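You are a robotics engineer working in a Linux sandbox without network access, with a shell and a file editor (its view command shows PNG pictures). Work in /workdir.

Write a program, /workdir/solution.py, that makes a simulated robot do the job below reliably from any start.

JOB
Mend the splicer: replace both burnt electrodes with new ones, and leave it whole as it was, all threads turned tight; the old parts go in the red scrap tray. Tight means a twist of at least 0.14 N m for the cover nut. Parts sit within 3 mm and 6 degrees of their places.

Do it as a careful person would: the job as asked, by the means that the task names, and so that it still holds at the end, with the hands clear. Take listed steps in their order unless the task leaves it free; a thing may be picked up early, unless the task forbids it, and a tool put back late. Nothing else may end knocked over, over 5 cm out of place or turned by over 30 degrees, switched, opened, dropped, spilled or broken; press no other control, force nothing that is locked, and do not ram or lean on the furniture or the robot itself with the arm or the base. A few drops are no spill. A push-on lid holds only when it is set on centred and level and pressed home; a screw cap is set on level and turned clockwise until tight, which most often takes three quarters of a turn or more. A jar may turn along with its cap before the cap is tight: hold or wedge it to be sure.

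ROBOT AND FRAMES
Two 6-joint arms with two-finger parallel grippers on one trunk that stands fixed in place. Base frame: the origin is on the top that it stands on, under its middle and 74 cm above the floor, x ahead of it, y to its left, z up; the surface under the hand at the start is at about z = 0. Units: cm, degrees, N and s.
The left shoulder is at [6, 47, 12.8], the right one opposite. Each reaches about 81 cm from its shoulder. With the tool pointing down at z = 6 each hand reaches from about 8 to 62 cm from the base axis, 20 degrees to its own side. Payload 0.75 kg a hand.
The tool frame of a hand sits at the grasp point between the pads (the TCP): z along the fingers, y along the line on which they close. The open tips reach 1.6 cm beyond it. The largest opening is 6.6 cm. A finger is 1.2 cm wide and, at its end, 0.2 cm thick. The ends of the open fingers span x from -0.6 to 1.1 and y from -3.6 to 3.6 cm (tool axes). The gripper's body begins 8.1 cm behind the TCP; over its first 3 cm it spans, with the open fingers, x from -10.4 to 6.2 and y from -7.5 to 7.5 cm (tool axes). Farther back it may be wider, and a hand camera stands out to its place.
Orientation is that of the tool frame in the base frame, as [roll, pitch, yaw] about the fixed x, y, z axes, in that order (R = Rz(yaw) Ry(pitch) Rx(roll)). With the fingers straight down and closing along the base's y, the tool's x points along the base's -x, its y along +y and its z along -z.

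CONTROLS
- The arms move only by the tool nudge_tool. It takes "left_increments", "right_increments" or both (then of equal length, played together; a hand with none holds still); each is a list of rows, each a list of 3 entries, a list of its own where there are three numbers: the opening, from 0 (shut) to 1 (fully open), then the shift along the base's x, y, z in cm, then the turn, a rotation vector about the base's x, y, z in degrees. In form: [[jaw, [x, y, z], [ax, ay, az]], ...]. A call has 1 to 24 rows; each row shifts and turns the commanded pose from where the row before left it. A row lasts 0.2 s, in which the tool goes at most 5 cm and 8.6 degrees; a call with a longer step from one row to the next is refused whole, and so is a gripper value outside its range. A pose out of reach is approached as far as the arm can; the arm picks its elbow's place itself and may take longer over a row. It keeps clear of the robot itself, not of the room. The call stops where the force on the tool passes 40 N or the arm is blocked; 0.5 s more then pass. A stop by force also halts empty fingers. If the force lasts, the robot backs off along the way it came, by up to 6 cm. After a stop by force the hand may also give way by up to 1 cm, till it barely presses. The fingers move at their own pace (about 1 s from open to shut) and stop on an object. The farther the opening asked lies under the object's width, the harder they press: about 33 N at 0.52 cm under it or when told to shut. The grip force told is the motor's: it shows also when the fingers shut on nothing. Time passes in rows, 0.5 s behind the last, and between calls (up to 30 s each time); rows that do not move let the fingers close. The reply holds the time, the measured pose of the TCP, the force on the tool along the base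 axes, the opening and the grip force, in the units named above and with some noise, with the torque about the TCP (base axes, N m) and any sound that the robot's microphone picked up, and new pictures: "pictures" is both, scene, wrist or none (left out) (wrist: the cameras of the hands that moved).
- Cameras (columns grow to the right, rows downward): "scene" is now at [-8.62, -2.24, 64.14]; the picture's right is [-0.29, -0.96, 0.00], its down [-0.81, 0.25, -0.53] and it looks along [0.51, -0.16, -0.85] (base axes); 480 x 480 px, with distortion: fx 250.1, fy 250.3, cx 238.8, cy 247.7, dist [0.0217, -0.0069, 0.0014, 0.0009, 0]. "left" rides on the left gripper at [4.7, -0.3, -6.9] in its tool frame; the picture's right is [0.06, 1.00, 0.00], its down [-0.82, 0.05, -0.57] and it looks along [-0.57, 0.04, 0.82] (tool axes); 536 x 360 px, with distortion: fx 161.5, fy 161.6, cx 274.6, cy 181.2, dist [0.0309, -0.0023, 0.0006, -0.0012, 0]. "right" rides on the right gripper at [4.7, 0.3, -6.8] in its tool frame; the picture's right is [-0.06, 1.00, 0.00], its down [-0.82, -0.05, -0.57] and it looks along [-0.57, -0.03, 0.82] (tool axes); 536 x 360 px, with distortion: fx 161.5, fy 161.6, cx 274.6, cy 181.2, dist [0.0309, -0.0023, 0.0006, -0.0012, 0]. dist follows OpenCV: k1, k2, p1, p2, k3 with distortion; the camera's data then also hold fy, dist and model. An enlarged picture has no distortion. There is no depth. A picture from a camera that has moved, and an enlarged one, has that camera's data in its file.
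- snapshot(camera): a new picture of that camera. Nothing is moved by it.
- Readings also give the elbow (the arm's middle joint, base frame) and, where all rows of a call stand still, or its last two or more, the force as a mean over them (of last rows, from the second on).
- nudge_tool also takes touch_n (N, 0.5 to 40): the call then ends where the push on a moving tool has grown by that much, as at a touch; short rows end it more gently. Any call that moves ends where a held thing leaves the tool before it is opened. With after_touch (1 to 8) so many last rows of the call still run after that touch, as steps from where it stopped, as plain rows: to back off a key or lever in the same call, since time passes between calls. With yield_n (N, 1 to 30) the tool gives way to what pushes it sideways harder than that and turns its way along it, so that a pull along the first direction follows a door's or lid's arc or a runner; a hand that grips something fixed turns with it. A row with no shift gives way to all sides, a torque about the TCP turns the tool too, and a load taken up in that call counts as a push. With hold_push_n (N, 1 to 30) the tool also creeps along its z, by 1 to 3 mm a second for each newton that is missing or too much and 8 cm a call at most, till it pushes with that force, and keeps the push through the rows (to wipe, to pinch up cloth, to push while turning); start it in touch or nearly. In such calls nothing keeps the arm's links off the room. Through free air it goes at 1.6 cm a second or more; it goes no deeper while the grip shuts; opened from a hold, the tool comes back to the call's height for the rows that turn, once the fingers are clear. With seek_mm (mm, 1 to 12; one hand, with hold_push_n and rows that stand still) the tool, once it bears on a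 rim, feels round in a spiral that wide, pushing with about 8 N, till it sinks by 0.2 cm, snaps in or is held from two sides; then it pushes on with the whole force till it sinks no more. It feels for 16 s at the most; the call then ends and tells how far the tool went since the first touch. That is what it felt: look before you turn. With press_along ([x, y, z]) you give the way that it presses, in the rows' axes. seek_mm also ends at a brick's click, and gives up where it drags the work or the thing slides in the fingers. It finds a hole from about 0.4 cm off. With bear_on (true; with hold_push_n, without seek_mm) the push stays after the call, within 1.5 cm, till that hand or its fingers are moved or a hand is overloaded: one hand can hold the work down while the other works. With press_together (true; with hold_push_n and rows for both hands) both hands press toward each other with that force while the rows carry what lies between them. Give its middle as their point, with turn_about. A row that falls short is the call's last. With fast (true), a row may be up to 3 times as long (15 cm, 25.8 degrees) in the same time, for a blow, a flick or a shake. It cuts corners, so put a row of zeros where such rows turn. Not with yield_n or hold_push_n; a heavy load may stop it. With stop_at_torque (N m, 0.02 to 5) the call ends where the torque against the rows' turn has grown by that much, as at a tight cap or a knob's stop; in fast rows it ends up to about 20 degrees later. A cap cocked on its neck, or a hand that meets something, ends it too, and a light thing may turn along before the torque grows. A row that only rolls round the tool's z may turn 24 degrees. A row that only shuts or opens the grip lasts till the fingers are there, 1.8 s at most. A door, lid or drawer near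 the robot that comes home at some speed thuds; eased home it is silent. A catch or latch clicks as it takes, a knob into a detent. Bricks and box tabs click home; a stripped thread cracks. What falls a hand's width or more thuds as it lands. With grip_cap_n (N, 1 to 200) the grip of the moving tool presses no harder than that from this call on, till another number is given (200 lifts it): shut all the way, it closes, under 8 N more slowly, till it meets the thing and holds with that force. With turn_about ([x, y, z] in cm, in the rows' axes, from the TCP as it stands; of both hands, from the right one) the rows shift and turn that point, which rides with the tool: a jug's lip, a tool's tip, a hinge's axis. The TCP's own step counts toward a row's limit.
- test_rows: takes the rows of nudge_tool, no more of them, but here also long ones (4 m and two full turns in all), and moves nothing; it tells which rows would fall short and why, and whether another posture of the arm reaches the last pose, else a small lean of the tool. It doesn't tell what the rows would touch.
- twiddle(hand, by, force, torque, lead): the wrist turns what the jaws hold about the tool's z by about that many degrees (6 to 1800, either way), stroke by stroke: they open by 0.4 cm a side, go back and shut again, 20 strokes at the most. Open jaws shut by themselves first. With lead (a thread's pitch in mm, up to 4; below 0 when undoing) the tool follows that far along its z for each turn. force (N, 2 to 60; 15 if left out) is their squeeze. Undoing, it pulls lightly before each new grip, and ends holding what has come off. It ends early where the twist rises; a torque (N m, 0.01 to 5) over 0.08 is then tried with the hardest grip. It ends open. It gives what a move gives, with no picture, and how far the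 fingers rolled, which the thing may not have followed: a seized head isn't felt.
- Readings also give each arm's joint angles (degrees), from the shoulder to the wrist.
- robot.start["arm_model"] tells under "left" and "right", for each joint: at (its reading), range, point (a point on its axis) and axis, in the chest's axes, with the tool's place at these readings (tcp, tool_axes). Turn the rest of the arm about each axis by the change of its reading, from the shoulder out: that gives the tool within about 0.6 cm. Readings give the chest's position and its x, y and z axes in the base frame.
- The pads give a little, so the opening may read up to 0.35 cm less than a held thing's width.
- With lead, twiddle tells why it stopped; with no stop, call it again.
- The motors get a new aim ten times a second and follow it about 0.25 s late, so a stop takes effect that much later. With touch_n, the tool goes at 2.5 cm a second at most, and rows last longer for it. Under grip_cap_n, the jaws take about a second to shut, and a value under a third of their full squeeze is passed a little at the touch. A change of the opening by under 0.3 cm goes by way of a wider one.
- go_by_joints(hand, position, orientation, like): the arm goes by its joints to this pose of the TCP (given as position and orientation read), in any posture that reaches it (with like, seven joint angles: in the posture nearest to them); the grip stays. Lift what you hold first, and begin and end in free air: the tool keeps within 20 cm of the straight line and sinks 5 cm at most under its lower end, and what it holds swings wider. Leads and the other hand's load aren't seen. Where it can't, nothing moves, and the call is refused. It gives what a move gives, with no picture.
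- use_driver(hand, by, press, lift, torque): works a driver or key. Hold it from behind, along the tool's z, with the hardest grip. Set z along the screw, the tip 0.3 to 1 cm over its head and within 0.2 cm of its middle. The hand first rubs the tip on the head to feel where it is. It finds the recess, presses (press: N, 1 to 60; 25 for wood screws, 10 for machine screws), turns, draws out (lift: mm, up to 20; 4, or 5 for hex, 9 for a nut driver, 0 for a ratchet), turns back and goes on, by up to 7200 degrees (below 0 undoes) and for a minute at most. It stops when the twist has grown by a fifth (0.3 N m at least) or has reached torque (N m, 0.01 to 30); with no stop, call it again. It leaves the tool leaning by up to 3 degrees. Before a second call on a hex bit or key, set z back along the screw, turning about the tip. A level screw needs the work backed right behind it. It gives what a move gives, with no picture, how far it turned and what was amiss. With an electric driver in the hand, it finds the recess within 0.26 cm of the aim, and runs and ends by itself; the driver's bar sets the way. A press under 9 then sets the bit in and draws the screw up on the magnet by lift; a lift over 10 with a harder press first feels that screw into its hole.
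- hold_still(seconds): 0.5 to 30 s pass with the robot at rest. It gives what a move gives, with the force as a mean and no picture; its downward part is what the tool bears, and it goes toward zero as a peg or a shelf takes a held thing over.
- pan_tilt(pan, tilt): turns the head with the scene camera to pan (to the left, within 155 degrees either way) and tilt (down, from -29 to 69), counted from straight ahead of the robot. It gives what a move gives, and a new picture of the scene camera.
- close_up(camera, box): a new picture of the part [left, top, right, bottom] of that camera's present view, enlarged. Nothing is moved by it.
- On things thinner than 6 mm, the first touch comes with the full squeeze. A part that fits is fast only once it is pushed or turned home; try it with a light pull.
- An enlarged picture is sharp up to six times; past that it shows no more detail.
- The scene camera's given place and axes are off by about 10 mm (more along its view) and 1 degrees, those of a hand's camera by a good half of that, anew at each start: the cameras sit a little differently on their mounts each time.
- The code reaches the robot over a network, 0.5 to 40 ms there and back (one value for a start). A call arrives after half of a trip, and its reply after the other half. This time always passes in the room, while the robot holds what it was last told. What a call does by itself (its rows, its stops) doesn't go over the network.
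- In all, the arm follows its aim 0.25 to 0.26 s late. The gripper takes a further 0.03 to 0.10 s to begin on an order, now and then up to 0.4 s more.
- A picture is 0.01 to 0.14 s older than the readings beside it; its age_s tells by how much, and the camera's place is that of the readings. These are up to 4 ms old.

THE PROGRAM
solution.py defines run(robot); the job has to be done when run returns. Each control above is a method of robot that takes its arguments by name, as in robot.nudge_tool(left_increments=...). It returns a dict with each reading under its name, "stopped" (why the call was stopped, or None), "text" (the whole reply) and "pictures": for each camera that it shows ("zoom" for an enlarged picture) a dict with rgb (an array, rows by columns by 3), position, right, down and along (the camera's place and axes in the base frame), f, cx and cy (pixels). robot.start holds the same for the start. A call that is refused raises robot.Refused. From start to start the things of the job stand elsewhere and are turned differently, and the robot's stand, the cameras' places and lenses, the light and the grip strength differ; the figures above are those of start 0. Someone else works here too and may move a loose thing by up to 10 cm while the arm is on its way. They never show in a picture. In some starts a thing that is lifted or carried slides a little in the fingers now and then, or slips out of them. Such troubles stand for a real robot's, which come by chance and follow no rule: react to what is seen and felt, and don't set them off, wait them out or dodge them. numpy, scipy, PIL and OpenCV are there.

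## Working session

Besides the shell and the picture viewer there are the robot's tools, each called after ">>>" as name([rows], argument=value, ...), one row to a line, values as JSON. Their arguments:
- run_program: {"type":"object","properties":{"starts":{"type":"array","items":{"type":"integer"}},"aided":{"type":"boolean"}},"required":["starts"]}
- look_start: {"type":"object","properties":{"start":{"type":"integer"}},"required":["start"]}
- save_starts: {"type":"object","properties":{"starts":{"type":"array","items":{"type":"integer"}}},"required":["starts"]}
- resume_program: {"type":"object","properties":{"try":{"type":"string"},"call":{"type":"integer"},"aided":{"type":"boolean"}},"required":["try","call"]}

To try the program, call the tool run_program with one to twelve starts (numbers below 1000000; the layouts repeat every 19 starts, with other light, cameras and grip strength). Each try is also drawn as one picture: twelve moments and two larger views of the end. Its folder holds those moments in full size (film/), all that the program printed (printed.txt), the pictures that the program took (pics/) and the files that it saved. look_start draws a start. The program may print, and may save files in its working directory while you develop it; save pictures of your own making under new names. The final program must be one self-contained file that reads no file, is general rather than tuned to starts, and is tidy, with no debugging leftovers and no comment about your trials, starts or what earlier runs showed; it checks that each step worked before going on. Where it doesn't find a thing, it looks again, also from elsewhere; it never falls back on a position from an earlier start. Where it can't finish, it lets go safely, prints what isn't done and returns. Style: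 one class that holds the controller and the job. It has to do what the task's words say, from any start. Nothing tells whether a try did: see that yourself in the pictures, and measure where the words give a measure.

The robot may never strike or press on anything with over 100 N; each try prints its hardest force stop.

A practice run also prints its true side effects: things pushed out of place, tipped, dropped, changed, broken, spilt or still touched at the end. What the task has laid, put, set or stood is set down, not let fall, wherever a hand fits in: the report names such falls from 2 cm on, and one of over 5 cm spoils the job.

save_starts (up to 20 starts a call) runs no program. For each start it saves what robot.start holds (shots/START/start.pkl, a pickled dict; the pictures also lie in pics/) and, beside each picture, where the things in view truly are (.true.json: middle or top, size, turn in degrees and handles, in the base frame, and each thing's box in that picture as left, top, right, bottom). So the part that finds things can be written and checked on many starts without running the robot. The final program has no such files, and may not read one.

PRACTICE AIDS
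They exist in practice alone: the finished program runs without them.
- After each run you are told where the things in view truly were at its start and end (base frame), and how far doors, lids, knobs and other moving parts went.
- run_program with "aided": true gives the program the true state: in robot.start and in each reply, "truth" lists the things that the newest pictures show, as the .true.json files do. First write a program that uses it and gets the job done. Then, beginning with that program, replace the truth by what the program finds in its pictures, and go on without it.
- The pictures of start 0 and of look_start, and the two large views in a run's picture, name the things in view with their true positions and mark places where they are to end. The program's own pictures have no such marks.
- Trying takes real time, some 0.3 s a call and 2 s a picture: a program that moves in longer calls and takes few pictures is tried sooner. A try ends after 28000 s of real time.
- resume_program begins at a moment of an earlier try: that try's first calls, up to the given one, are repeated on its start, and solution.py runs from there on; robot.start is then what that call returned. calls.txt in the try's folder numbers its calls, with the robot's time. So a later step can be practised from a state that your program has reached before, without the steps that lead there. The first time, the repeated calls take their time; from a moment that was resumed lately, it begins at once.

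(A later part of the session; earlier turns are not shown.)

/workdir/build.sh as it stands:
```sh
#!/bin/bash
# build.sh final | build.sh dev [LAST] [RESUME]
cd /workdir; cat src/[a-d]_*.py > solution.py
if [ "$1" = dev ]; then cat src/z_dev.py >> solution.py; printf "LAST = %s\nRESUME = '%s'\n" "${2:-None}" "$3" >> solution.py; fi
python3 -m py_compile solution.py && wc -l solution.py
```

```bash
cd /workdir && sed -n 380,720p src/d_job.py; cat src/z_dev.py lib.py
```

```text
        camera searches round that place."""
        view = self.look(arm)
        root = self.splicer if item.on is self.splicer else item
        if spread is ROUGH:
            for other in (self.tray, self.holder):
                if other is not item and other.T is not None and apart(other.T, where(item)) < 10:
                    self.track(view, other, ROUGH)
        seen = self.track(view, root, spread, None if spread is ROUGH else item)
        if not seen and not (spread is ROUGH and self.find(arm, root, where(root)[:3, 3], 13)):
            raise Setback(f'the {root.name} is not where it was')
        if root is self.splicer:
            self.level(arm, view)
        if root is not item and not self.track(view, item, (0.25, 0.2, 1.5, 3.0)):
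            raise Setback(f'the {item.name} is not seen in the splicer')

    def level(self, arm, view):
        """Corrects the hand's lean by the splicer's tilt as this view showed it, since the splicer stands level."""
        change = np.cross(self.splicer.T[:3, 2], [0, 0, 1])
        correction = pose(arm.T[:3, 3], turn(change)) @ pose(-arm.T[:3, 3])
        arm.lean = arm.lean + about(2, -polar(arm, arm.T[:3, 3])[1]) @ change
        arm.T, view.T, self.splicer.T = correction @ arm.T, correction @ view.T, correction @ self.splicer.T
        view.fingers = [(fingers(arm.width), arm.T)]

    def calibrate_eye(self, arm):
        """Finds where a hand's camera truly sits, by the fingers in its picture."""
        for width in (4.4, 3.0, 5.4):
            self.open(arm, width)
            view = self.look(arm, apply(arm.T, TIPS), 2.6)
            view.T = arm.eye
            rough = max((fit(view, fingers(width), pose(depth * view.T[:3, 2]), [], (0.45, 0.45, 0.4, 0.4), TIPS, GREY)
                         for depth in (-1.5, 0, 1.5)), key=merit)
            result = fit(view, fingers(width), pose(apply(rough.T, TIPS) - TIPS), [], (0.2, 0.2, 0.4, 0.4), TIPS, GREY)
            if result.quality > 0.75:
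                arm.eye = inv(result.T) @ arm.eye
                return
        raise Setback(f'the {arm.name} camera does not show its fingers')

    def calibrate_lean(self, arm):
        """Finds how a hand truly leans, by a look at the splicer; how far off the hand was, or None."""
        top = apply(self.splicer.T, self.hood.cue.patch)
        goal = self.vantage(arm, top - [0, 0, 1.5])
        if goal is None:
            return None
        self.open(arm, FULL_OPENING)
        self.travel(arm, goal)
        if not self.find(arm, self.splicer, top, 14, LOST):
            raise Setback(f'the {arm.name} camera does not show the splicer')
        for spread in ((0.5, 0.5, 3.0, 2.0), (0.3, 0.3, 1.5, 1.0)):
            view = self.look(arm, apply(self.splicer.T, (0, 0, 2)), 1.5)
            self.track(view, self.splicer, spread)
            self.level(arm, view)
        return apart(arm.T, self.splicer.T)

    # ------------------------------------------------------------ picking and putting

    def pick(self, way, item):
        """Takes a part up; False if it has moved so far that another way may be better."""
        arm, usual = way.arm, any(way.grasp is grasp for grasp in item.grasps)
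        self.open(arm, item.opening if usual else 3.0)
        before = where(item)
        self.travel(arm, backed(before @ way.grasp, HOVER))
        self.observe(arm, item, ROUGH)
        change = gap(before, where(item))
        if np.linalg.norm(change[:2]) > 2.5 or (item.turns and abs(np.degrees(change[5])) > 12):
            return False
        self.line(arm, backed(where(item) @ way.grasp, NEAR))
        self.observe(arm, item, FINE)
        goal = levelled(where(item)) @ way.grasp
        self.settle(arm, backed(goal, NEAR - 0.3), within=0.12)
        if self.lower(arm, goal, 0.5) > 0.3:
            raise Setback(f'the fingers met something on their way to the {item.name}')
        if item in self.nuts and item.on is self.splicer:
            self.unscrew(arm, item)
            goal = at(yaw=heading(inv(goal) @ arm.T)) 
            item.T = pose(apply(inv(arm.T), where(item)[:3, 3]), inv(way.grasp)[:3, :3])
        else:
            self.settle(arm, goal, within=0.1)
            self.relax(arm)
            self.shut(arm, item, 0.2 if usual else 0.5)
            item.T = inv(arm.T) @ levelled(where(item))
        seated, item.on = item.on is self.splicer, arm
        if seated:
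            self.line(arm, backed(arm.T, item.entry + 0.3), 0.3)
        self.line(arm, backed(arm.T, HOVER - (item.entry + 0.3 if seated else 0)), 0.8)
        if arm.width < 0.8:
            raise Setback(f'the {item.name} slid out of the fingers')
        return True

    def check_hold(self, arm, view, item):
        """Updates how a part lies in the fingers."""
        if not (self.track(view, item, (0.2, 0.2, 2.0, 2.0)) or self.track(view, item, (0.6, 0.6, 10.0, 8.0))):
            raise Setback(f'the {item.name} is not seen in the fingers')

    def put(self, way, item):
        """Sets a part down and lets go of it; False if it is not yet as it should be."""
        arm, carrier = way.arm, way.carrier

        def above(height):
            return at(z=height) @ where(carrier) @ way.place @ inv(item.T)

        if carrier is self.splicer:
            done = self.seat(way, item, above)
            if item.on is arm:
                return False
        else:
            self.travel(arm, backed(above(0), HOVER))
            if carrier:
                before = carrier.T
                self.observe(arm, carrier, ROUGH)
                if apart(before, carrier.T) > 2.5:
                    return False
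                carrier.T = levelled(carrier.T)
                self.line(arm, above(3.0))
            self.line(arm, above(1.0))
            done = 0.1 < self.lower(arm, above(-1.2)) < 2.0
            if not done:
                raise Setback(f'the {item.name} did not come to rest at the right height')
            item.on, item.T = carrier, inv(where(carrier)) @ levelled(where(item))
        self.open(arm, max(item.opening, arm.width + 1.0))
        self.line(arm, backed(arm.T, NEAR), 0.5)
        if carrier is self.splicer:
            self.observe(arm, item, FINE)
            off = gap(item.seat, item.T)
            done &= np.hypot(*off[:2]) < 0.26 and abs(off[2]) < 0.2 and (
                not item.turns or np.degrees(np.linalg.norm(off[3:])) < 4.5)
        self.line(arm, backed(arm.T, HOVER - NEAR))
        if carrier is not self.splicer:
            self.observe(arm, item, ROUGH)
        return done and item.on is carrier

    def seat(self, way, item, above):
        """Fits a part into its seat. If it will not go in, it is put on the mat for a new grip."""
        arm = way.arm
        self.travel(arm, above(4.5))
        before = self.splicer.T
        if item in self.nuts:
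            self.roll(arm, self.sweep(arm, item)[0])
            way.place = at(*item.seat[:3, 3], heading(inv(self.splicer.T) @ where(item)))
        if item is not self.hood:
            self.observe(arm, self.splicer, ROUGH)
            if apart(before, self.splicer.T) > 2.5:
                return False
        self.line(arm, above(item.entry + 0.6))
        view = self.look(arm)
        self.check_hold(arm, view, item)
        if item is not self.hood and not self.track(view, self.splicer, FINE):
            raise Setback('the splicer is not where it was')
        self.settle(arm, above(item.entry + 0.25), item.T[:3, 3], 0.06)
        rest = THREAD_LENGTH if item in self.nuts else 0.0
        short = self.lower(arm, above(rest - 0.45), 0.32) - 0.45
        for x, y in ((1, 0), (-1, 0), (0, 1), (0, -1), (2, 0), (-2, 0), (0, 2), (0, -2)):
            if short < 0.17:
                break
            aside = pose(self.splicer.T[:3, :3] @ [0.12 * x, 0.12 * y, 0])
            self.line(arm, aside @ above(rest + short - 0.25), 0.1)
            if where(item)[2, 3] < (self.splicer.T @ way.place)[2, 3] + rest + short - 0.1:
                self.lower(arm, above(rest - 0.45), 0.32)
            short = (inv(self.splicer.T @ way.place) @ where(item))[2, 3] - rest
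        self.relax(arm)
        if short >= 0.17:
            self.line(arm, backed(arm.T, 4.5 - short), 0.5)
            self.move(item, None)
            raise Setback(f'the {item.name} does not go into its seat')
        item.on, item.T = self.splicer, inv(self.splicer.T) @ where(item)
        return self.tighten(arm, item) if item in self.nuts else True

    def sight_deck(self, way):
        """Measures the splicer from where the hand will set the hood on it, since the hood will hide it then."""
        self.open(way.arm, FULL_OPENING)
        for spread, height in ((ROUGH, HOVER), (FINE, 0.0)):
            self.travel(way.arm, backed(self.splicer.T @ way.place @ way.grasp, height + NEAR))
            self.observe(way.arm, self.splicer, spread)

    # ------------------------------------------------------------ the nuts

    def sweep(self, arm, nut):
        """The angles between which the hand can roll freely where it is."""
        angles = np.arange(-150, 151, 15)
        q = np.c_[np.tile(arm.q[:5], (len(angles), 1)), np.radians(angles)]
        free = clearance(arm, q, nut.opening, NO_LOAD, self.obstacles(self.splicer)) > 0
        now = np.degrees(arm.q[5])
        return (max([-150, *(angles[~free & (angles < now)] + 15)]), min([150, *(angles[~free & (angles > now)] - 15)]))

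    def regrip(self, arm, nut, angle):
        """Lets go of a nut, rolls the hand to the angle and grips the nut again, right on its axis."""
        self.relax(arm)
        self.open(arm, nut.opening)
        self.roll(arm, angle)
        self.observe(arm, self.splicer, FINE)
        axis = apply(self.splicer.T, nut.seat[:3, 3])
        self.settle(arm, at(*axis, heading(arm.T) + 180) @ nut.grasps[0], (0, 0, TIPS[2]))
        self.relax(arm)
        self.shut(arm, nut)

    def unscrew(self, arm, nut):
        """Turns a nut until a light pull lifts it."""
        low, high = self.sweep(arm, nut)
        for _ in range(3600 // max(high - low, 60)):
            self.regrip(arm, nut, high)
            self.roll(arm, low)
            nut.T = at(*nut.seat[:2, 3], min(nut.T[2, 3] + THREAD_PITCH * (high - low) / 360,
                                             nut.seat[2, 3] + THREAD_LENGTH))
            if nut.T[2, 3] > nut.seat[2, 3] + 0.7 * THREAD_LENGTH:
                self.relax(arm)
                height, reach = arm.T[2, 3], polar(arm, arm.T[:3, 3])[0]
                self.follow(arm, [arm.q - [0, 0.45 / reach, 0, 0, 0, 0]])
                if arm.T[2, 3] > height + 0.15:
                    nut.T = at(z=arm.T[2, 3] - height) @ nut.T
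                    return
        raise Setback(f'the {nut.name} does not come off')

    def tighten(self, arm, nut):
        """Turns a nut down until it is tight; False if it jams before it is down."""
        (low, high), turned, idle = self.sweep(arm, nut), 0.0, []
        self.follow(arm, [arm.q + np.radians([0, 0.15, 0, 0, 0, 0])])
        while turned < 3000:
            if np.degrees(arm.q[5]) > high - 5:
                self.regrip(arm, nut, low)
            start = np.degrees(arm.q[5])
            free = self.roll(arm, min(start + 150, high), 6.5, stop_at_torque=0.1)
            turned += np.degrees(arm.q[5]) - start
            nut.T = at(*nut.seat[:2, 3], nut.seat[2, 3] + max(THREAD_LENGTH - THREAD_PITCH * turned / 360, 0))
            friction = np.clip(np.median(idle or [0.05]), 0.02, 0.08)
            if free and arm.twist < friction + 0.06:
                idle.append(arm.twist)
            elif self.snug(arm, friction):
                self.relax(arm)
                return turned > 0.8 * 360 * THREAD_LENGTH / THREAD_PITCH
        raise Setback(f'the {nut.name} does not get tight')

    def snug(self, arm, friction):
        """Turns on in small steps; True once the twist, less the wrist's own friction, shows that the nut is tight."""
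        twists = []
        while len(twists) < 12 and arm.aim[5] < LIMITS[1, 5]:
            self.roll(arm, np.degrees(arm.aim[5]) + 2.5)
            twists.append(arm.twist - friction)
            if twists[-1] > 0.2 or sum(twist > 0.17 for twist in twists) > 2:
                return True
        return False

    # ------------------------------------------------------------ the job

    def recover(self, item):
        """Draws the hands back after a setback and finds everything on the table anew."""
        for arm in self.arms:
            load = self.load_of(arm)
            if load and arm.width < 0.8:
                load.on, load.T = None, levelled(where(load), 0.0)
            if np.linalg.norm(arm.T[:3, 3] - arm.home[:3, 3]) > 2:
                if not self.load_of(arm):
                    self.open(arm, min(max(arm.width + 1.0, item.opening), FULL_OPENING))
                if reachable(solve(arm, backed(arm.T, HOVER))):
                    self.line(arm, backed(arm.T, HOVER), 0.8)
        self.survey([other for other in self.things
                     if other is not self.leaflet and other.on in (None, self.holder) and other not in self.burnt
                     or other is item and other.on in (None, self.tray)])

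    def move(self, item, carrier):
        """Takes a part into the splicer, into the tray or (carrier None) onto the mat."""
        trouble = None
        for _ in range(TRIES):
            try:
                if trouble:
                    self.recover(item)
                    trouble = None
                way = self.plan(item, carrier)
                if item is self.hood and way.carrier is self.splicer and item.on is not way.arm:
                    self.sight_deck(way)
                if (item.on is way.arm or self.pick(way, item)) and self.put(way, item) and way.carrier is carrier:
                    return
            except Setback as setback:
                trouble = setback
        raise trouble or Setback(f'the {item.name} does not stay in its place')

    def prepare(self):
        """Clears the head's view, and calibrates the cameras and the hands."""
        for arm in self.arms:
            self.synchronise(arm)
            home = solve(arm, arm.home)
            self.follow(arm, joint_path([arm.q, np.r_[arm.q[0], home[1:5], arm.q[5]], home])[1:])
            self.calibrate_eye(arm)
        self.survey([self.splicer])
        seen, errors = self.splicer.T, []
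        for arm in sorted(self.arms, key=lambda arm: -polar(arm, seen[:3, 3])[0]):
            self.calibrate_lean(arm)
        error = (seen - self.splicer.T)[:3, 3] * [1, 1, 0]
        self.head_error = error if np.linalg.norm(error) < 4 else np.zeros(3)
        self.survey([self.tray, self.holder, *self.new])

    def orient(self):
        """Finds out which way round the splicer stands, now that its inside shows."""
        arm = min(self.arms, key=lambda arm: polar(arm, self.splicer.T[:3, 3])[0])
        self.open(arm, FULL_OPENING)
        goal = self.vantage(arm, apply(self.splicer.T, (0, 0, 3)))
        self.travel(arm, goal)
        view = self.look(arm, self.splicer.T[:3, 3], 1.5)
        fits = [self.match(view, self.splicer, self.splicer.T @ at(yaw=yaw), ROUGH) for yaw in (0, 180)]
        if merit(fits[1]) > merit(fits[0]):
            self.hood.seat = at(yaw=180)
        self.splicer.T = max(fits, key=merit).T

    def steps(self):
        stages = [('take off', [self.hood], None), ('take off', [self.bridge, *self.nuts, *self.covers], None),
                  ('scrap', self.burnt, self.tray), ('fit', self.new, self.splicer),
                  ('put back', [*self.covers, *self.nuts, self.bridge, self.hood], self.splicer)]
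        steps = [(f'{verb} the {item.name}', partial(self.move, item, carrier))
                 for verb, items, carrier in stages for item in items]
        return [('find the things', self.prepare), steps[0], ('look into the splicer', self.orient), *steps[1:]]

    def leave(self):
        """Sets down what a hand still holds and takes the hands home."""
        for arm in self.arms:
            with suppress(Setback, self.robot.Refused):
                if self.load_of(arm):
                    self.move(self.load_of(arm), None)
        with suppress(Setback, self.robot.Refused):
            self.make_way()

    def run(self):
        steps = self.steps()
        try:
            while steps:
                steps[0][1]()
                steps.pop(0)
        except (Setback, self.robot.Refused) as trouble:
            print(f'Stopped: {trouble}. Not done: {", ".join(name for name, _ in steps)}.')
        self.leave()


def run(robot):
    SplicerRepair(robot).run()


# ================================================================ DEV ONLY
import pickle as _pk, time as _tm, traceback as _tb, os as _os
np.set_printoptions(precision=2, suppress=True, linewidth=220)
_LOG = None
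_S = NS(calls=0, views=0, t=0.0, t0=_tm.time(), depth=0, job=None, truth=None, reply=None)
def _six(T): return np.r_[T[:3, 3], Rot.from_matrix(T[:3, :3]).as_rotvec(degrees=True)]
def log(*a):
    global _LOG
    if _LOG is None: _LOG = open('log.txt', 'w')
    print('%4d %4.0f %4.0f %s' % (_S.calls, _S.t, _tm.time() - _S.t0, ' ' * _S.depth), *a, file=_LOG, flush=True)
class _Robot:
    def __init__(s, r): s.r = r; s.start = r.start; s.Refused = r.Refused
    def __getattr__(s, n):
        def call(**k):
            try: reply = getattr(s.r, n)(**k)
            except s.r.Refused as e: _S.calls += 1; log('REFUSED', n, e); raise
            _S.calls += 1; _S.t = reply.get('t', _S.t)
            if 'left_position' in reply: _S.reply = reply
            if reply.get('stopped'): log('STOP', reply['stopped'][:150])
            for key in reply:
                if 'sound' in key or 'heard' in key: log('SOUND', key, reply[key])
            if n == 'test_rows' and 'short' in reply['text']: log('test_rows', reply['text'][:150])
            if reply.get('truth'): _S.truth = reply['truth']
            return reply
        return call
def _short(x):
    if isinstance(x, NS):
        if hasattr(x, 'name'): return x.name
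        if hasattr(x, 'grasp'): return 'way(%s cost %.1f grasp %s to %s %s)' % (x.arm.name, x.cost, _six(x.grasp @ pose(TIPS, DOWN))[2:], _short(x.carrier), _six(x.place)[[0, 1, 5]])
        if hasattr(x, 'rgb'): return 'v%d' % getattr(x, 'n', -1)
        if hasattr(x, 'quality'): return 'q %.2f d %.1f %s' % (x.quality, x.doubt, _six(x.T))
    if isinstance(x, np.ndarray): return str(_six(x @ pose(TIPS, DOWN)) if x.shape == (4, 4) else x if x.size < 8 else x.shape)
    if isinstance(x, (float, np.floating)): return '%.2f' % x
    if isinstance(x, list): return '[%d]' % len(x)
    if callable(x): return ''
    return str(x)
def _wrap(name, enter):
    f = getattr(SplicerRepair, name)
    def g(self, *a, **k):
        text = name + ' ' + ' '.join(_short(x) for x in a); c = _S.calls
        if enter: log('>', text); _S.depth += 1
        try: r = f(self, *a, **k)
        except Setback as e:
            if not getattr(e, 'told', 0): log('SETBACK in', text, ':', e); e.told = 1
            raise
        finally: _S.depth -= enter
        extra = ''
        if name in ('track', 'find') and a[1].T is not None: extra = 'rel %s' % _six(a[1].T)
        if name in ('settle', 'lower'): extra = 'calls %d err %s' % (_S.calls - c, apply(a[1], TIPS) - apply(a[0].T, TIPS))
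        if name in ('shut', 'roll'): extra = 'w %.2f tw %.2f q5 %.1f lag %.2f z %.2f' % (a[0].width, a[0].twist, np.degrees(a[0].q[5]), np.degrees(a[0].aim - a[0].q)[5], a[0].T[2, 3])
        if name in ('level', 'calibrate_lean'): extra = 'lean %s' % np.degrees(a[0].lean)
        if name == 'calibrate_eye': extra = str(a[0].eye[:3, 3])
        if name == 'follow':
            if len(a[1]) == 1 and a[0].jaw == 0 and VERBOSE: log('   follow1 z %.2f' % a[0].T[2, 3])
            return r
        if not enter or r is not None or extra: log('<' if enter else '-', name if enter else text, '=', _short(r), extra)
        return r
    setattr(SplicerRepair, name, g)
VERBOSE = True
for _n in 'move pick put seat find search survey recover unscrew tighten calibrate_lean orient sight_deck'.split(): _wrap(_n, 1)
for _n in 'plan travel settle lower shut roll track level calibrate_eye follow'.split(): _wrap(_n, 0)
_look, _match = SplicerRepair.look, SplicerRepair.match
def _look2(self, arm, *a, **k):
    _S.truth = None; v = _look(self, arm, *a, **k); _S.views += 1; v.n = _S.views
    d = dict(vars(v)); d['jpg'] = cv2.imencode('.jpg', d.pop('rgb').astype(np.uint8)[..., ::-1], [1, 95])[1]
    d['truth'] = _S.truth; d['state'] = {t.name: (t.on and t.on.name, t.T, where(t)) for t in self.known()}
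    d['arm'] = arm and (arm.name, arm.T, arm.width)
    _os.makedirs('v', exist_ok=True); _pk.dump(NS(**d), open('v/%03d.pkl' % v.n, 'wb')); return v
def _match2(self, view, item, prior, spread, loose=None):
    r = _match(self, view, item, prior, spread, loose)
    log('  match', _short(view), item.name, spread, _short(r), 'shift', gap(prior, r.T)[:3])
    with open('v/fits.pkl', 'ab') as f: _pk.dump((view.n, item.name, prior, spread, loose and loose.name, r.T, r.quality), f)
    return r
SplicerRepair.look, SplicerRepair.match = _look2, _match2
def run(robot):
    r = _Robot(robot)
    if RESUME:
        job = SplicerRepair.__new__(SplicerRepair); state, first = _pk.load(open(RESUME, 'rb'))
        vars(job).update(state); job.robot = r; job.absorb(robot.start if 'left_position' in robot.start else state['reply'])
    else: job = SplicerRepair(r); first = 0
    steps = job.steps()[:LAST]
    def step(k, name, f):
        def g():
            log('=====', k, name)
            if k: _pk.dump(({**{a: b for a, b in vars(job).items() if a not in ('robot', 'steps')}, 'reply': {a: b for a, b in _S.reply.items() if a != 'pictures'}}, k), open('state%02d_%d.pkl' % (k, _S.calls), 'wb'))
            f()
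        return name, g
    job.steps = lambda: [step(k, *s) for k, s in enumerate(steps)][first:]
    try: job.run()
    except Exception: log(_tb.format_exc()); print(_tb.format_exc()[-600:])
    log('END', {t.name: (t.on and t.on.name, _six(where(t)).round(1).tolist()) for t in job.known()})
import glob,pickle,time,json
for _f in sorted(glob.glob('/workdir/src/[a-d]_*.py')): exec(compile(open(_f).read(),_f,'exec'))
np.set_printoptions(precision=2,suppress=True,linewidth=200)
def six(T): return np.r_[T[:3,3],Rot.from_matrix(T[:3,:3]).as_rotvec(degrees=True)]
def load(f):
    v=pickle.load(open(f,'rb'))
    if hasattr(v,'jpg'): v.rgb=cv2.imdecode(v.jpg,1)[...,::-1]
    v.rgb=np.ascontiguousarray(v.rgb).astype(np.float32)
    if not hasattr(v,'fingers'): v.fingers=[]
    return v
def draw(v,res,k=1,im=None):
    if im is None: im=cv2.resize(v.rgb.astype(np.uint8),None,fx=k,fy=k,interpolation=cv2.INTER_CUBIC)
    if getattr(res,'edges',None) is not None:
        uv=pixels(v,apply(res.T,res.edges.P))
        for p,g in zip(uv,res.good): cv2.circle(im,tuple(int(a*8) for a in (p+.5)*k-.5),7,(0,255,255) if g else (255,0,0),-1,16,3)
    return im
def wire(v,model,T,k=1,im=None,col=(255,0,255)):
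    if im is None: im=cv2.resize(v.rgb.astype(np.uint8),None,fx=k,fy=k,interpolation=cv2.INTER_CUBIC)
    for s in model:
        uv=np.clip((pixels(v,apply(T,s.points))+.5)*k-.5,-5000,5000)
        for i,j,_,_ in s.edges: cv2.line(im,tuple(int(a*8) for a in uv[i]),tuple(int(a*8) for a in uv[j]),col,1,16,3)
    return im
def sheet(ims,cols,out,w=None):
    if w: ims=[cv2.resize(i,(w,int(w*i.shape[0]/i.shape[1])),interpolation=cv2.INTER_AREA) for i in ims]
    H=max(i.shape[0] for i in ims);W=max(i.shape[1] for i in ims)
    ims=[np.pad(i,((0,H-i.shape[0]),(0,W-i.shape[1]),(0,0))) for i in ims]
    while len(ims)%cols: ims.append(ims[0]*0)
    cv2.imwrite(out,np.vstack([np.hstack(ims[i:i+cols]) for i in range(0,len(ims),cols)])[...,::-1])
def truth(layout):
    T={}
    for f in glob.glob(f'/workdir/shots/{layout}/pics/*.true.json')+glob.glob(f'/workdir/runs/02[56]_start{layout+19}/*.pkl'):
        if f.endswith('pkl'): j=pickle.load(open(f,'rb')).truth or []
        else: j=json.load(open(f)); j=j if isinstance(j,list) else j.get('things',j)
        for t in j:
            if 'centre' in t: T[(t['name'],tuple(t['centre']))]=t
    out={}
    for (n,_),t in T.items(): out.setdefault(n,[]).append(t)
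    return out
```

>>> run_program(starts=[19,21,23,31], aided=true)

```text
start 19: the program ran to its end; ended at 58 s after 41 calls; force stops 0; side effects: none; picture: runs/029_start19/film.png
truly, at the start (base frame, cm): splicer body middle [18.7, 2.2, 6.3], turned -89.0 degrees; new electrode middle [11.6, -15.7, 0.6], turned -150.0 degrees; new electrode middle [24.8, -9.0, 0.6], turned -50.0 degrees; wind hood middle [18.8, 2.2, 12.9], turned -89.0 degrees; red scrap tray top [19.5, -27.0, 0.4], turned -90.0 degrees; leaflet middle [39.8, -12.6, 13.3], turned -91.0 degrees; red scrap tray middle [19.5, -27.0, 1.3], turned -90.0 degrees; electrode holder middle [6.0, -23.5, 0.5], turned -90.0 degrees
truly, at the end (base frame, cm): splicer body middle [18.7, 2.2, 6.3], turned -89.0 degrees; new electrode middle [11.6, -15.7, 0.6], turned -150.0 degrees; new electrode middle [24.8, -9.0, 0.6], turned -50.0 degrees; wind hood middle [18.8, 2.2, 12.9], turned -89.0 degrees; red scrap tray top [19.5, -27.0, 0.4], turned -90.0 degrees; red scrap tray middle [19.5, -27.0, 1.3], turned -90.0 degrees; leaflet middle [39.8, -12.6, 13.3], turned -91.0 degrees

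start 21: the program ran to its end; ended at 66 s after 50 calls; force stops 0; side effects: none; picture: runs/029_start21/film.png
truly, at the start (base frame, cm): splicer body middle [15.5, -3.4, 6.3], turned -88.0 degrees; new electrode middle [8.1, -21.6, 1.2], turned 24.0 degrees; new electrode middle [6.9, -35.0, 0.6], turned 37.0 degrees; wind hood middle [15.6, -3.4, 12.9], turned -88.0 degrees; red scrap tray top [19.5, -27.0, 0.4], turned -90.0 degrees; leaflet middle [44.7, -5.6, 13.3], turned -84.0 degrees; red scrap tray middle [19.5, -27.0, 1.3], turned -90.0 degrees; electrode holder middle [5.5, -23.2, 0.5], turned -57.0 degrees
truly, at the end (base frame, cm): splicer body middle [15.5, -3.4, 6.3], turned -88.0 degrees; new electrode middle [8.1, -21.6, 1.2], turned 24.0 degrees; new electrode middle [6.9, -35.0, 0.6], turned 37.0 degrees; wind hood middle [15.6, -3.4, 12.9], turned -88.0 degrees; red scrap tray top [19.5, -27.0, 0.4], turned -90.0 degrees; red scrap tray middle [19.5, -27.0, 1.3], turned -90.0 degrees

start 23: the program ran to its end; ended at 60 s after 41 calls; force stops 0; side effects: none; picture: runs/029_start23/film.png
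truly, at the start (base frame, cm): splicer body middle [16.2, 5.2, 6.3], turned -75.0 degrees; new electrode middle [-2.0, -34.3, 0.6], turned 149.0 degrees; new electrode middle [-7.2, -25.6, 0.6], turned 25.0 degrees; wind hood middle [16.3, 5.3, 12.9], turned -75.0 degrees; red scrap tray top [15.5, -18.3, 0.4], turned 62.0 degrees; leaflet middle [40.3, 0.1, 13.3], turned -94.0 degrees; red scrap tray middle [15.5, -18.3, 1.3], turned 62.0 degrees; electrode holder middle [1.0, -23.5, 0.5], turned -90.0 degrees
truly, at the end (base frame, cm): splicer body middle [16.2, 5.2, 6.3], turned -75.0 degrees; new electrode middle [-2.0, -34.3, 0.6], turned 149.0 degrees; new electrode middle [-7.2, -25.6, 0.6], turned 25.0 degrees; wind hood middle [16.3, 5.3, 12.9], turned -75.0 degrees; red scrap tray top [15.5, -18.3, 0.4], turned 62.0 degrees

start 31: the program ran to its end; ended at 54 s after 40 calls; force stops 0; side effects: none; picture: runs/029_start31/film.png
truly, at the start (base frame, cm): splicer body middle [41.1, -13.4, 6.3], turned 101.0 degrees; new electrode middle [40.5, 10.7, 0.6], turned -1.0 degrees; new electrode middle [48.2, 9.7, 0.6], turned 50.0 degrees; wind hood middle [41.0, -13.5, 12.9], turned 101.0 degrees; red scrap tray top [35.5, 22.0, 0.4], turned 90.0 degrees; leaflet middle [17.4, -14.3, 13.3], turned 86.0 degrees; red scrap tray middle [35.5, 22.0, 1.3], turned 90.0 degrees; electrode holder middle [49.0, 18.5, 0.5], turned 90.0 degrees
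truly, at the end (base frame, cm): splicer body middle [41.1, -13.4, 6.3], turned 101.0 degrees; new electrode middle [40.5, 10.7, 0.6], turned -1.0 degrees; new electrode middle [48.2, 9.7, 0.6], turned 50.0 degrees; wind hood middle [41.0, -13.5, 12.9], turned 101.0 degrees; red scrap tray top [35.5, 22.0, 0.4], turned 90.0 degrees; red scrap tray middle [35.5, 22.0, 1.3], turned 90.0 degrees; leaflet middle [17.4, -14.3, 13.3], turned 86.0 degrees
```

```bash
cd /workdir && cut -c1-230 runs/029_start19/log.txt | grep -v "  match" ; grep -c match runs/029_start19/log.txt; grep "match" runs/029_start19/log.txt | cut -c1-160 | awk '{print}' | head -70
```

```text
   0    0    0  ===== 0 find the things
   5    9    9  - calibrate_eye left = None [ 3.61  0.32 -5.99]
   9   16   16  - calibrate_eye right = None [ 4.12 -0.05 -6.36]
   9   16   16  > survey [1]
  11   18   19   > search splicer
  11   18   19    > find None splicer [28.13 -1.26  0.  ] 75
  13   18   23    < find = True rel [ 18.37   3.82   9.61   0.62  -0.49 -89.46]
  13   18   23  > calibrate_lean right
  16   28   31   - travel right [17.61 -0.12 22.86  0.    0.   80.  ] = None 
  16   28   31   > find right splicer [18.3   3.81 15.36] 14 (2.0, 1.5, 4.0, 5.0)
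  18   28   35   < find = True rel [ 19.58   2.17   9.88   0.8   -2.65 -91.75]
  19   28   37   - track v8 splicer (0.5, 0.5, 3.0, 2.0) = True rel [ 19.5    1.99  10.11  -0.22  -3.7  -92.14]
  19   28   37   - level right v8 = None lean [ 2.7  -1.92  0.  ]
  20   28   38   - track v9 splicer (0.3, 0.3, 1.5, 1.0) = True rel [ 18.96   2.62  10.16  -0.09  -0.12 -92.07]
  20   28   38   - level right v9 = None lean [ 2.75 -2.05  0.  ]
  20   28   38  < calibrate_lean = 2.74 lean [ 2.75 -2.05  0.  ]
  20   28   38  > calibrate_lean left
  25   46   51   - travel left [ 18.26   6.6   23.42   0.     0.   -80.  ] = None 
  25   46   51   > find left splicer [18.96  2.66 15.92] 14 (2.0, 1.5, 4.0, 5.0)
  27   46   54   < find = True rel [ 19.62   2.91   9.89   2.34   0.62 -88.33]
  28   46   57   - track v12 splicer (0.5, 0.5, 3.0, 2.0) = True rel [ 19.62   3.06  10.06   2.66   1.05 -88.14]
  28   46   57   - level left v12 = None lean [-1.64 -2.    0.  ]
  29   46   58   - track v13 splicer (0.3, 0.3, 1.5, 1.0) = True rel [ 19.38   2.42  10.17  -0.07  -0.2  -88.23]
  29   46   58   - level left v13 = None lean [-1.68 -1.8   0.  ]
  29   46   58  < calibrate_lean = 3.86 lean [-1.68 -1.8   0.  ]
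  29   46   58  > survey [4]
  33   56   68   > search scrap tray
  33   56   68    > find None scrap tray [29.13 -2.75  0.  ] 75
  35   56   72    < find = True rel [ 20.3  -27.12  -1.03   1.18   0.16 -89.63]
  35   56   72   > find None electrode holder [29.13 -2.75  0.  ] 75
  37   56   75   < find = True rel [  6.31 -23.13  -0.09  -0.13  -0.08 -90.04]
  37   56   75   > search first new electrode
  37   56   75    > find None first new electrode [29.13 -2.75  0.  ] 75
  39   56   78    < find = True rel [ 11.49 -14.75  -0.03  -0.12  -0.08  30.56]
  39   56   78   > search second new electrode
  39   56   78    > find None second new electrode [29.13 -2.75  0.  ] 75
  41   56   83    < find = True rel [ 24.5   -9.26  -0.04  -0.23  -0.01 128.77]
  41   56   83  END {'leaflet': (None, [41.5, -12.0, 0.0, -0.0, -0.0, -91.5]), 'splicer': (None, [19.4, 2.5, 10.2, -0.0, -0.0, -88.2]), 'scrap tray': (None, [20.3, -27.1, -1.0, 1.2, 0.2, -89.6]), 'electrode holder': (None, [6.3, -
58
  13   18   22       match v5 splicer (0.6166666666666667, 0.3, 0.8, 12.0) q 0.83 d 3.5 [ 18.37   3.82   9.61   0.62  -0.49 -89.46] shift [ 0.68 -0.09 -0.39]
  13   18   22       match v5 splicer (0.6166666666666667, 0.3, 0.8, 12.0) q 0.82 d 9.1 [ 18.38   3.82   9.58   0.53  -0.52 -89.37] shift [ 0.68 -0.09 -0.42]
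  13   18   22       match v5 splicer (0.6166666666666667, 0.3, 0.8, 12.0) q 0.51 d 9.0 [18.35  3.45 10.07  0.07  0.71  0.62] shift [ 0.66 -0.46  0.07]
  13   18   22       match v5 splicer (0.6166666666666667, 0.3, 0.8, 12.0) q 0.54 d 3.6 [18.62  3.45  9.98  0.11 -0.79  0.61] shift [ 0.93 -0.47 -0.02]
  13   18   23       match v5 splicer (0.6166666666666667, 0.3, 0.8, 12.0) q 0.39 d 10.1 [18.58  4.59 10.05  0.16 -0.78  0.57] shift [0.89 0.68 0.05]
  13   18   23       match v5 splicer (0.6166666666666667, 0.3, 0.8, 12.0) q 0.72 d 11.9 [18.39  3.64  9.57 -1.31  0.2  89.98] shift [ 0.7  -0.27 -0.43]
  18   28   34      match v7 splicer (2.216666666666667, 1.5, 4.0, 5.0) q 0.67 d 1.0 [ 18.98   1.77  11.    -2.91   1.04 178.26] shift [-0.49 -0.61  1.  ]
  18   28   34      match v7 splicer (2.216666666666667, 1.5, 4.0, 5.0) q 0.16 d 0.7 [  19.56    3.23   10.05   -0.96   -0.29 -152.85] shift [0.09 0.85 0.05]
  18   28   34      match v7 splicer (2.216666666666667, 1.5, 4.0, 5.0) q 0.41 d 9.1 [  19.09    1.56   10.68   -2.13   -2.79 -105.16] shift [-0.38 -0.82  0.68]
  18   28   34      match v7 splicer (2.216666666666667, 1.5, 4.0, 5.0) q 1.00 d 0.6 [ 19.58   2.17   9.88   0.8   -2.65 -91.75] shift [ 0.11 -0.21 -0.12]
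  18   28   35      match v7 splicer (2.216666666666667, 1.5, 4.0, 5.0) q 0.27 d 2.6 [ 19.2    2.96   9.61  -0.21   0.28 -67.26] shift [-0.27  0.58 -0.39]
  18   28   35      match v7 splicer (2.216666666666667, 1.5, 4.0, 5.0) q 0.23 d 1.9 [ 17.9    1.29   9.77   0.19  -0.85 -24.44] shift [-1.57 -1.09 -0.23]
  19   28   37     match v8 splicer (0.5, 0.5, 3.0, 2.0) q 0.89 d 0.6 [ 19.5    1.99  10.11  -0.22  -3.7  -92.14] shift [-0.07 -0.19  0.23]
  20   28   38     match v9 splicer (0.3, 0.3, 1.5, 1.0) q 0.91 d 0.0 [ 18.96   2.62  10.16  -0.09  -0.12 -92.07] shift [0. 0. 0.]
  27   46   53      match v11 splicer (2.216666666666667, 1.5, 4.0, 5.0) q 0.63 d 0.8 [  19.8     3.33    9.29   -0.22    0.41 -178.6 ] shift [ 0.54 -0.07 -0.71
  27   46   54      match v11 splicer (2.216666666666667, 1.5, 4.0, 5.0) q 0.32 d 7.7 [  18.93    3.51   10.09   -0.4     0.73 -165.93] shift [-0.33  0.12  0.09
  27   46   54      match v11 splicer (2.216666666666667, 1.5, 4.0, 5.0) q 0.24 d 5.2 [  19.51    3.66   11.37   -1.      0.81 -111.75] shift [0.25 0.27 1.37]
  27   46   54      match v11 splicer (2.216666666666667, 1.5, 4.0, 5.0) q 0.97 d 0.9 [ 19.62   2.91   9.89   2.34   0.62 -88.33] shift [ 0.36 -0.48 -0.11]
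  27   46   54      match v11 splicer (2.216666666666667, 1.5, 4.0, 5.0) q 0.85 d 23.6 [ 19.67   3.06  10.04   3.23   0.52 -86.14] shift [ 0.41 -0.33  0.04]
  27   46   54      match v11 splicer (2.216666666666667, 1.5, 4.0, 5.0) q 0.25 d 2.7 [ 19.97   4.47   9.96   2.92  -0.12 -25.2 ] shift [ 0.72  1.08 -0.04]
  28   46   57     match v12 splicer (0.5, 0.5, 3.0, 2.0) q 0.95 d 0.2 [ 19.62   3.06  10.06   2.66   1.05 -88.14] shift [-0.    0.15  0.17]
  29   46   58     match v13 splicer (0.3, 0.3, 1.5, 1.0) q 0.94 d 0.0 [ 19.38   2.42  10.17  -0.07  -0.2  -88.23] shift [ 0.02 -0.02 -0.01]
  35   56   71       match v16 scrap tray (1.2333333333333334, 0.3, 0.8, 12.0) q 0.76 d 13.9 [ 20.3  -27.12  -1.03   1.18   0.16 -89.63] shift [ 0.67 -0.87 -1.0
  35   56   71       match v16 scrap tray (1.2333333333333334, 0.3, 0.8, 12.0) q 0.67 d 10.2 [ 20.04 -26.86  -0.56   0.03   0.24 -89.96] shift [ 0.42 -0.61 -0.5
  35   56   71       match v16 scrap tray (1.2333333333333334, 0.3, 0.8, 12.0) q 0.33 d 9.2 [ 18.2  -27.8    0.07  -0.12   0.08  -0.07] shift [-1.43 -1.55  0.07
  35   56   71       match v16 scrap tray (1.2333333333333334, 0.3, 0.8, 12.0) q 0.35 d 3.0 [ 21.49 -25.32   0.05  -0.19  -0.09   0.04] shift [1.87 0.93 0.05]
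  35   56   71       match v16 scrap tray (1.2333333333333334, 0.3, 0.8, 12.0) q 0.33 d 8.0 [ 18.26 -25.35  -0.05   0.04   0.02   0.07] shift [-1.37  0.9  -0.05
  35   56   72       match v16 scrap tray (1.2333333333333334, 0.3, 0.8, 12.0) q 0.60 d 8.0 [ 19.9  -26.48  -0.3    0.26   0.75  89.81] shift [ 0.27 -0.23 -0.3 
  37   56   74      match v18 electrode holder (1.025, 0.3, 0.8, 12.0) q 0.81 d 0.7 [  6.25 -23.18   0.07   0.72   0.06 -89.85] shift [-0.37  0.07  0.07]
  37   56   74      match v18 electrode holder (1.025, 0.3, 0.8, 12.0) q 0.98 d 6.5 [  6.31 -23.13  -0.09  -0.13  -0.08 -90.04] shift [-0.31  0.12 -0.09]
  37   56   74      match v18 electrode holder (1.025, 0.3, 0.8, 12.0) q 0.41 d 6.4 [  6.87 -23.49   0.01   0.02   0.05   0.01] shift [ 0.24 -0.24  0.01]
  37   56   75      match v18 electrode holder (1.025, 0.3, 0.8, 12.0) q 0.46 d 0.3 [  6.66 -22.83  -0.    -0.32   0.05   0.  ] shift [ 0.03  0.42 -0.  ]
  37   56   75      match v18 electrode holder (1.025, 0.3, 0.8, 12.0) q 0.64 d 7.0 [  5.9  -22.83  -0.04  -0.21  -0.01  -0.02] shift [-0.73  0.41 -0.04]
  37   56   75      match v18 electrode holder (1.025, 0.3, 0.8, 12.0) q 0.78 d 7.7 [  6.51 -23.18  -0.25   0.12   0.89  89.76] shift [-0.12  0.07 -0.25]
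  39   56   78       match v20 first new electrode (0.525, 0.3, 0.8, 12.0) q 0.47 d 2.2 [  11.48  -14.69   -0.02    0.03    0.02 -162.72] shift [-0.14  0.06 -0.
  39   56   78       match v20 first new electrode (0.525, 0.3, 0.8, 12.0) q 0.63 d 0.1 [  11.49  -14.75   -0.03    0.12   -0.15 -150.08] shift [-0.14  0.   -0.
  39   56   78       match v20 first new electrode (0.525, 0.3, 0.8, 12.0) q 0.41 d 1.1 [  11.53  -14.64   -0.01    0.      0.01 -132.12] shift [-0.1   0.11 -0.
  39   56   78       match v20 first new electrode (0.525, 0.3, 0.8, 12.0) q 0.29 d 0.3 [ 11.47 -14.74  -0.03   0.    -0.05 -96.16] shift [-0.16  0.01 -0.03]
  39   56   78       match v20 first new electrode (0.525, 0.3, 0.8, 12.0) q 0.38 d 0.4 [ 11.32 -14.62  -0.04  -0.04  -0.13 -60.16] shift [-0.3   0.13 -0.04]
  39   56   78       match v20 first new electrode (0.525, 0.3, 0.8, 12.0) q 0.36 d 0.0 [ 11.61 -14.7    0.     0.02   0.   -31.33] shift [-0.02  0.05  0.  ]
  39   56   78       match v20 first new electrode (0.525, 0.3, 0.8, 12.0) q 1.00 d 6.5 [ 11.49 -14.75  -0.03  -0.16  -0.06  30.41] shift [-0.13  0.   -0.03]
  39   56   78       match v20 first new electrode (0.525, 0.3, 0.8, 12.0) q 1.00 d 0.1 [ 11.49 -14.75  -0.03  -0.12  -0.08  30.56] shift [-0.13  0.   -0.03]
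  39   56   78       match v20 first new electrode (0.525, 0.3, 0.8, 12.0) q 1.00 d 6.0 [ 11.49 -14.75  -0.03  -0.09  -0.09  30.72] shift [-0.13  0.   -0.03]
  39   56   78       match v20 first new electrode (0.525, 0.3, 0.8, 12.0) q 0.26 d 1.0 [ 11.41 -15.09  -0.    -0.01  -0.02  82.37] shift [-0.22 -0.34 -0.  ]
  39   56   78       match v20 first new electrode (0.525, 0.3, 0.8, 12.0) q 0.42 d 0.1 [ 11.74 -14.8    0.02  -0.03  -0.07 120.13] shift [ 0.11 -0.05  0.02]
  39   56   78       match v20 first new electrode (0.525, 0.3, 0.8, 12.0) q 0.32 d 0.1 [ 11.47 -14.63  -0.01   0.06  -0.01 150.02] shift [-0.16  0.11 -0.01]
  41   56   82       match v22 second new electrode (0.525, 0.3, 0.8, 12.0) q 0.20 d 0.5 [ 24.41  -9.25  -0.01   0.05  -0.03 175.67] shift [-0.22 -0.26 -0.01]
  41   56   82       match v22 second new electrode (0.525, 0.3, 0.8, 12.0) q 0.36 d 1.2 [  24.23   -9.22   -0.05    0.03   -0.01 -141.29] shift [-0.4  -0.22 -0
  41   56   82       match v22 second new electrode (0.525, 0.3, 0.8, 12.0) q 0.39 d 0.8 [  24.43   -9.41   -0.02    0.02   -0.01 -121.08] shift [-0.19 -0.41 -0
  41   56   82       match v22 second new electrode (0.525, 0.3, 0.8, 12.0) q 0.46 d 1.3 [ 24.49  -9.22   0.01  -0.01   0.01 -77.69] shift [-0.13 -0.22  0.01]
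  41   56   82       match v22 second new electrode (0.525, 0.3, 0.8, 12.0) q 0.69 d 1.0 [ 24.5   -9.26  -0.04  -0.02  -0.19 -50.45] shift [-0.13 -0.26 -0.04]
  41   56   82       match v22 second new electrode (0.525, 0.3, 0.8, 12.0) q 0.67 d 2.8 [ 24.51  -9.26  -0.06   0.04  -0.17 -48.84] shift [-0.12 -0.26 -0.06]
  41   56   82       match v22 second new electrode (0.525, 0.3, 0.8, 12.0) q 0.35 d 0.5 [24.49 -9.3   0.01 -0.01  0.04  3.37] shift [-0.14 -0.3   0.01]
  41   56   82       match v22 second new electrode (0.525, 0.3, 0.8, 12.0) q 0.35 d 0.6 [24.31 -9.22 -0.04 -0.01  0.05 32.47] shift [-0.31 -0.22 -0.04]
  41   56   83       match v22 second new electrode (0.525, 0.3, 0.8, 12.0) q 0.29 d 0.8 [24.42 -9.42 -0.03 -0.01 -0.   60.23] shift [-0.21 -0.43 -0.03]
  41   56   83       match v22 second new electrode (0.525, 0.3, 0.8, 12.0) q 0.98 d 10.5 [ 24.48  -9.25  -0.01  -0.16   0.08 128.35] shift [-0.15 -0.25 -0.01]
  41   56   83       match v22 second new electrode (0.525, 0.3, 0.8, 12.0) q 1.00 d 0.9 [ 24.5   -9.26  -0.04  -0.23  -0.01 128.77] shift [-0.13 -0.26 -0.04]
  41   56   83       match v22 second new electrode (0.525, 0.3, 0.8, 12.0) q 1.00 d 3.4 [ 24.51  -9.26  -0.06  -0.24  -0.12 129.13] shift [-0.11 -0.26 -0.06]
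```

```bash
cd /workdir && for s in 21 23 31; do echo == $s; grep -v "  match" runs/029_start$s/log.txt | grep -E "< |SETB|STOP|REF|Trace" | cut -c1-130; done; ./build.sh dev
```

```text
== 21
  13   18   23    < find = True rel [ 16.05  -2.45   9.8    0.71   0.32 -89.12]
  18   29   34   < find = True rel [ 13.51  -3.29  10.35  -5.24   3.97 -88.5 ]
  20   29   38  < calibrate_lean = 4.29 lean [ 6.21 -1.74  0.  ]
  27   47   55   < find = True rel [ 16.65  -4.41   9.76  -1.44  -3.91 -92.6 ]
  29   47   59  < calibrate_lean = 3.97 lean [ 2.31 -3.16  0.  ]
  35   57   73    < find = True rel [ 19.69 -27.04  -0.55   0.4    0.94 -90.98]
  37   57   76   < find = True rel [  5.63 -22.95  -0.31   0.54   0.45 -57.73]
  39   57   79    < find = True rel [   7.25  -35.21   -0.03    0.03   -0.2  -144.56]
  50   57  102    < find = True rel [  0.98   2.95   0.39   0.44  -0.61 -96.48]
== 23
  13   19   24    < find = True rel [ 16.7    5.2   10.03   0.17   0.03 -74.98]
  18   30   36   < find = True rel [ 18.02   6.17   9.86   3.17  -3.94 -78.52]
  20   30   39  < calibrate_lean = 9.78 lean [4.79 0.88 0.  ]
  27   46   55   < find = True rel [ 16.35   5.73   9.93   1.27   1.41 -76.37]
  29   46   59  < calibrate_lean = 4.58 lean [-0.09 -1.54  0.  ]
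  35   56   72    < find = True rel [ 15.1  -18.32   0.37   1.14   0.68  61.33]
  37   56   75   < find = True rel [  0.68 -23.73  -0.1   -0.17   0.46 -90.13]
  39   56   79    < find = True rel [ -1.97 -33.85   0.14  -0.08   0.02 -30.77]
  41   56   84    < find = True rel [  -7.26  -26.58    0.12    0.23   -0.01 -155.14]
== 31
  14   19   29    < find = True rel [ 42.4  -13.08   9.68   0.21  -0.37 -77.95]
  19   31   41   < find = True rel [ 43.37 -11.1    8.83   3.73   3.22 -75.83]
  21   31   44  < calibrate_lean = 26.59 lean [-2.87 -1.98  0.  ]
  27   44   57   < find = True rel [ 40.22 -13.04   9.96  -0.38   3.22 -77.96]
  29   44   60  < calibrate_lean = 6.57 lean [-1.85 -0.18  0.  ]
  34   51   72    < find = True rel [ 34.97  22.35  -0.56   0.21  -0.13 -89.25]
  36   51   75   < find = True rel [ 48.12  18.71   0.09  -0.62   1.3  -88.88]
  38   51   78    < find = True rel [  48.23    9.47   -0.04    0.09   -0.   -130.73]
  40   51   83    < find = True rel [  39.79   10.04    0.02    0.21    0.02 -179.98]
1442 solution.py
```

>>> run_program(starts=[19,25], aided=true)

```text
start 19: the program ran to its end; ended at 270 s after 206 calls; force stops 0; side effects: none; picture: runs/030_start19/film.png
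truly, at the start (base frame, cm): splicer body middle [18.7, 2.2, 6.3], turned -89.0 degrees; new electrode middle [11.6, -15.7, 0.6], turned -150.0 degrees; new electrode middle [24.8, -9.0, 0.6], turned -50.0 degrees; wind hood middle [18.8, 2.2, 12.9], turned -89.0 degrees; red scrap tray top [19.5, -27.0, 0.4], turned -90.0 degrees; leaflet middle [39.8, -12.6, 13.3], turned -91.0 degrees; red scrap tray middle [19.5, -27.0, 1.3], turned -90.0 degrees; electrode holder middle [6.0, -23.5, 0.5], turned -90.0 degrees
truly, at the end (base frame, cm): splicer body middle [18.7, 2.2, 6.3], turned -89.0 degrees; new electrode middle [11.6, -15.7, 0.6], turned -150.0 degrees; new electrode middle [24.8, -9.0, 0.6], turned -50.0 degrees; wind hood middle [18.8, 2.2, 12.9], turned -89.0 degrees; red scrap tray top [19.5, -27.0, 0.4], turned -90.0 degrees; red scrap tray middle [19.5, -27.0, 1.3], turned -90.0 degrees; leaflet middle [39.8, -12.6, 13.3], turned -91.0 degrees
Stopped: the splicer is not where it was. Not done: take off the wind hood, look into the splicer, take off the mirror bridge, take off the first cover nut, take off the second cover nut, take off the first electrode cover, take off the second electrode cover, scrap the first burnt electrode, scrap the second burnt electrode, fit the first new electrode, fit the second new electrode, put back the first electrode cover, put back the second electrode cover, put back the first cover nut, put back the second cover nut, put back the mirror bridge, put back the wind hood.

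start 25: the program ran to its end; ended at 278 s after 216 calls; force stops 0; side effects: none; picture: runs/030_start25/film.png
truly, at the start (base frame, cm): splicer body middle [16.7, -5.4, 6.3], turned -101.0 degrees; new electrode middle [-2.5, -30.0, 0.6], turned -141.0 degrees; new electrode middle [11.6, -21.4, 0.6], turned -16.0 degrees; wind hood middle [16.8, -5.4, 12.9], turned -101.0 degrees; red scrap tray top [19.5, -27.0, 0.4], turned -90.0 degrees; red scrap tray middle [19.5, -27.0, 1.3], turned -90.0 degrees; leaflet middle [43.7, -0.7, 13.3], turned -90.0 degrees; electrode holder middle [6.0, -23.5, 0.5], turned -90.0 degrees
truly, at the end (base frame, cm): splicer body middle [16.7, -5.4, 6.3], turned -101.0 degrees; new electrode middle [-2.5, -30.0, 0.6], turned -141.0 degrees; new electrode middle [11.6, -21.4, 0.6], turned -16.0 degrees; wind hood middle [16.8, -5.4, 12.9], turned -101.0 degrees; red scrap tray top [19.5, -27.0, 0.4], turned -90.0 degrees; red scrap tray middle [19.5, -27.0, 1.3], turned -90.0 degrees
Stopped: the splicer is not where it was. Not done: take off the wind hood, look into the splicer, take off the mirror bridge, take off the first cover nut, take off the second cover nut, take off the first electrode cover, take off the second electrode cover, scrap the first burnt electrode, scrap the second burnt electrode, fit the first new electrode, fit the second new electrode, put back the first electrode cover, put back the second electrode cover, put back the first cover nut, put back the second cover nut, put back the mirror bridge, put back the wind hood.
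```

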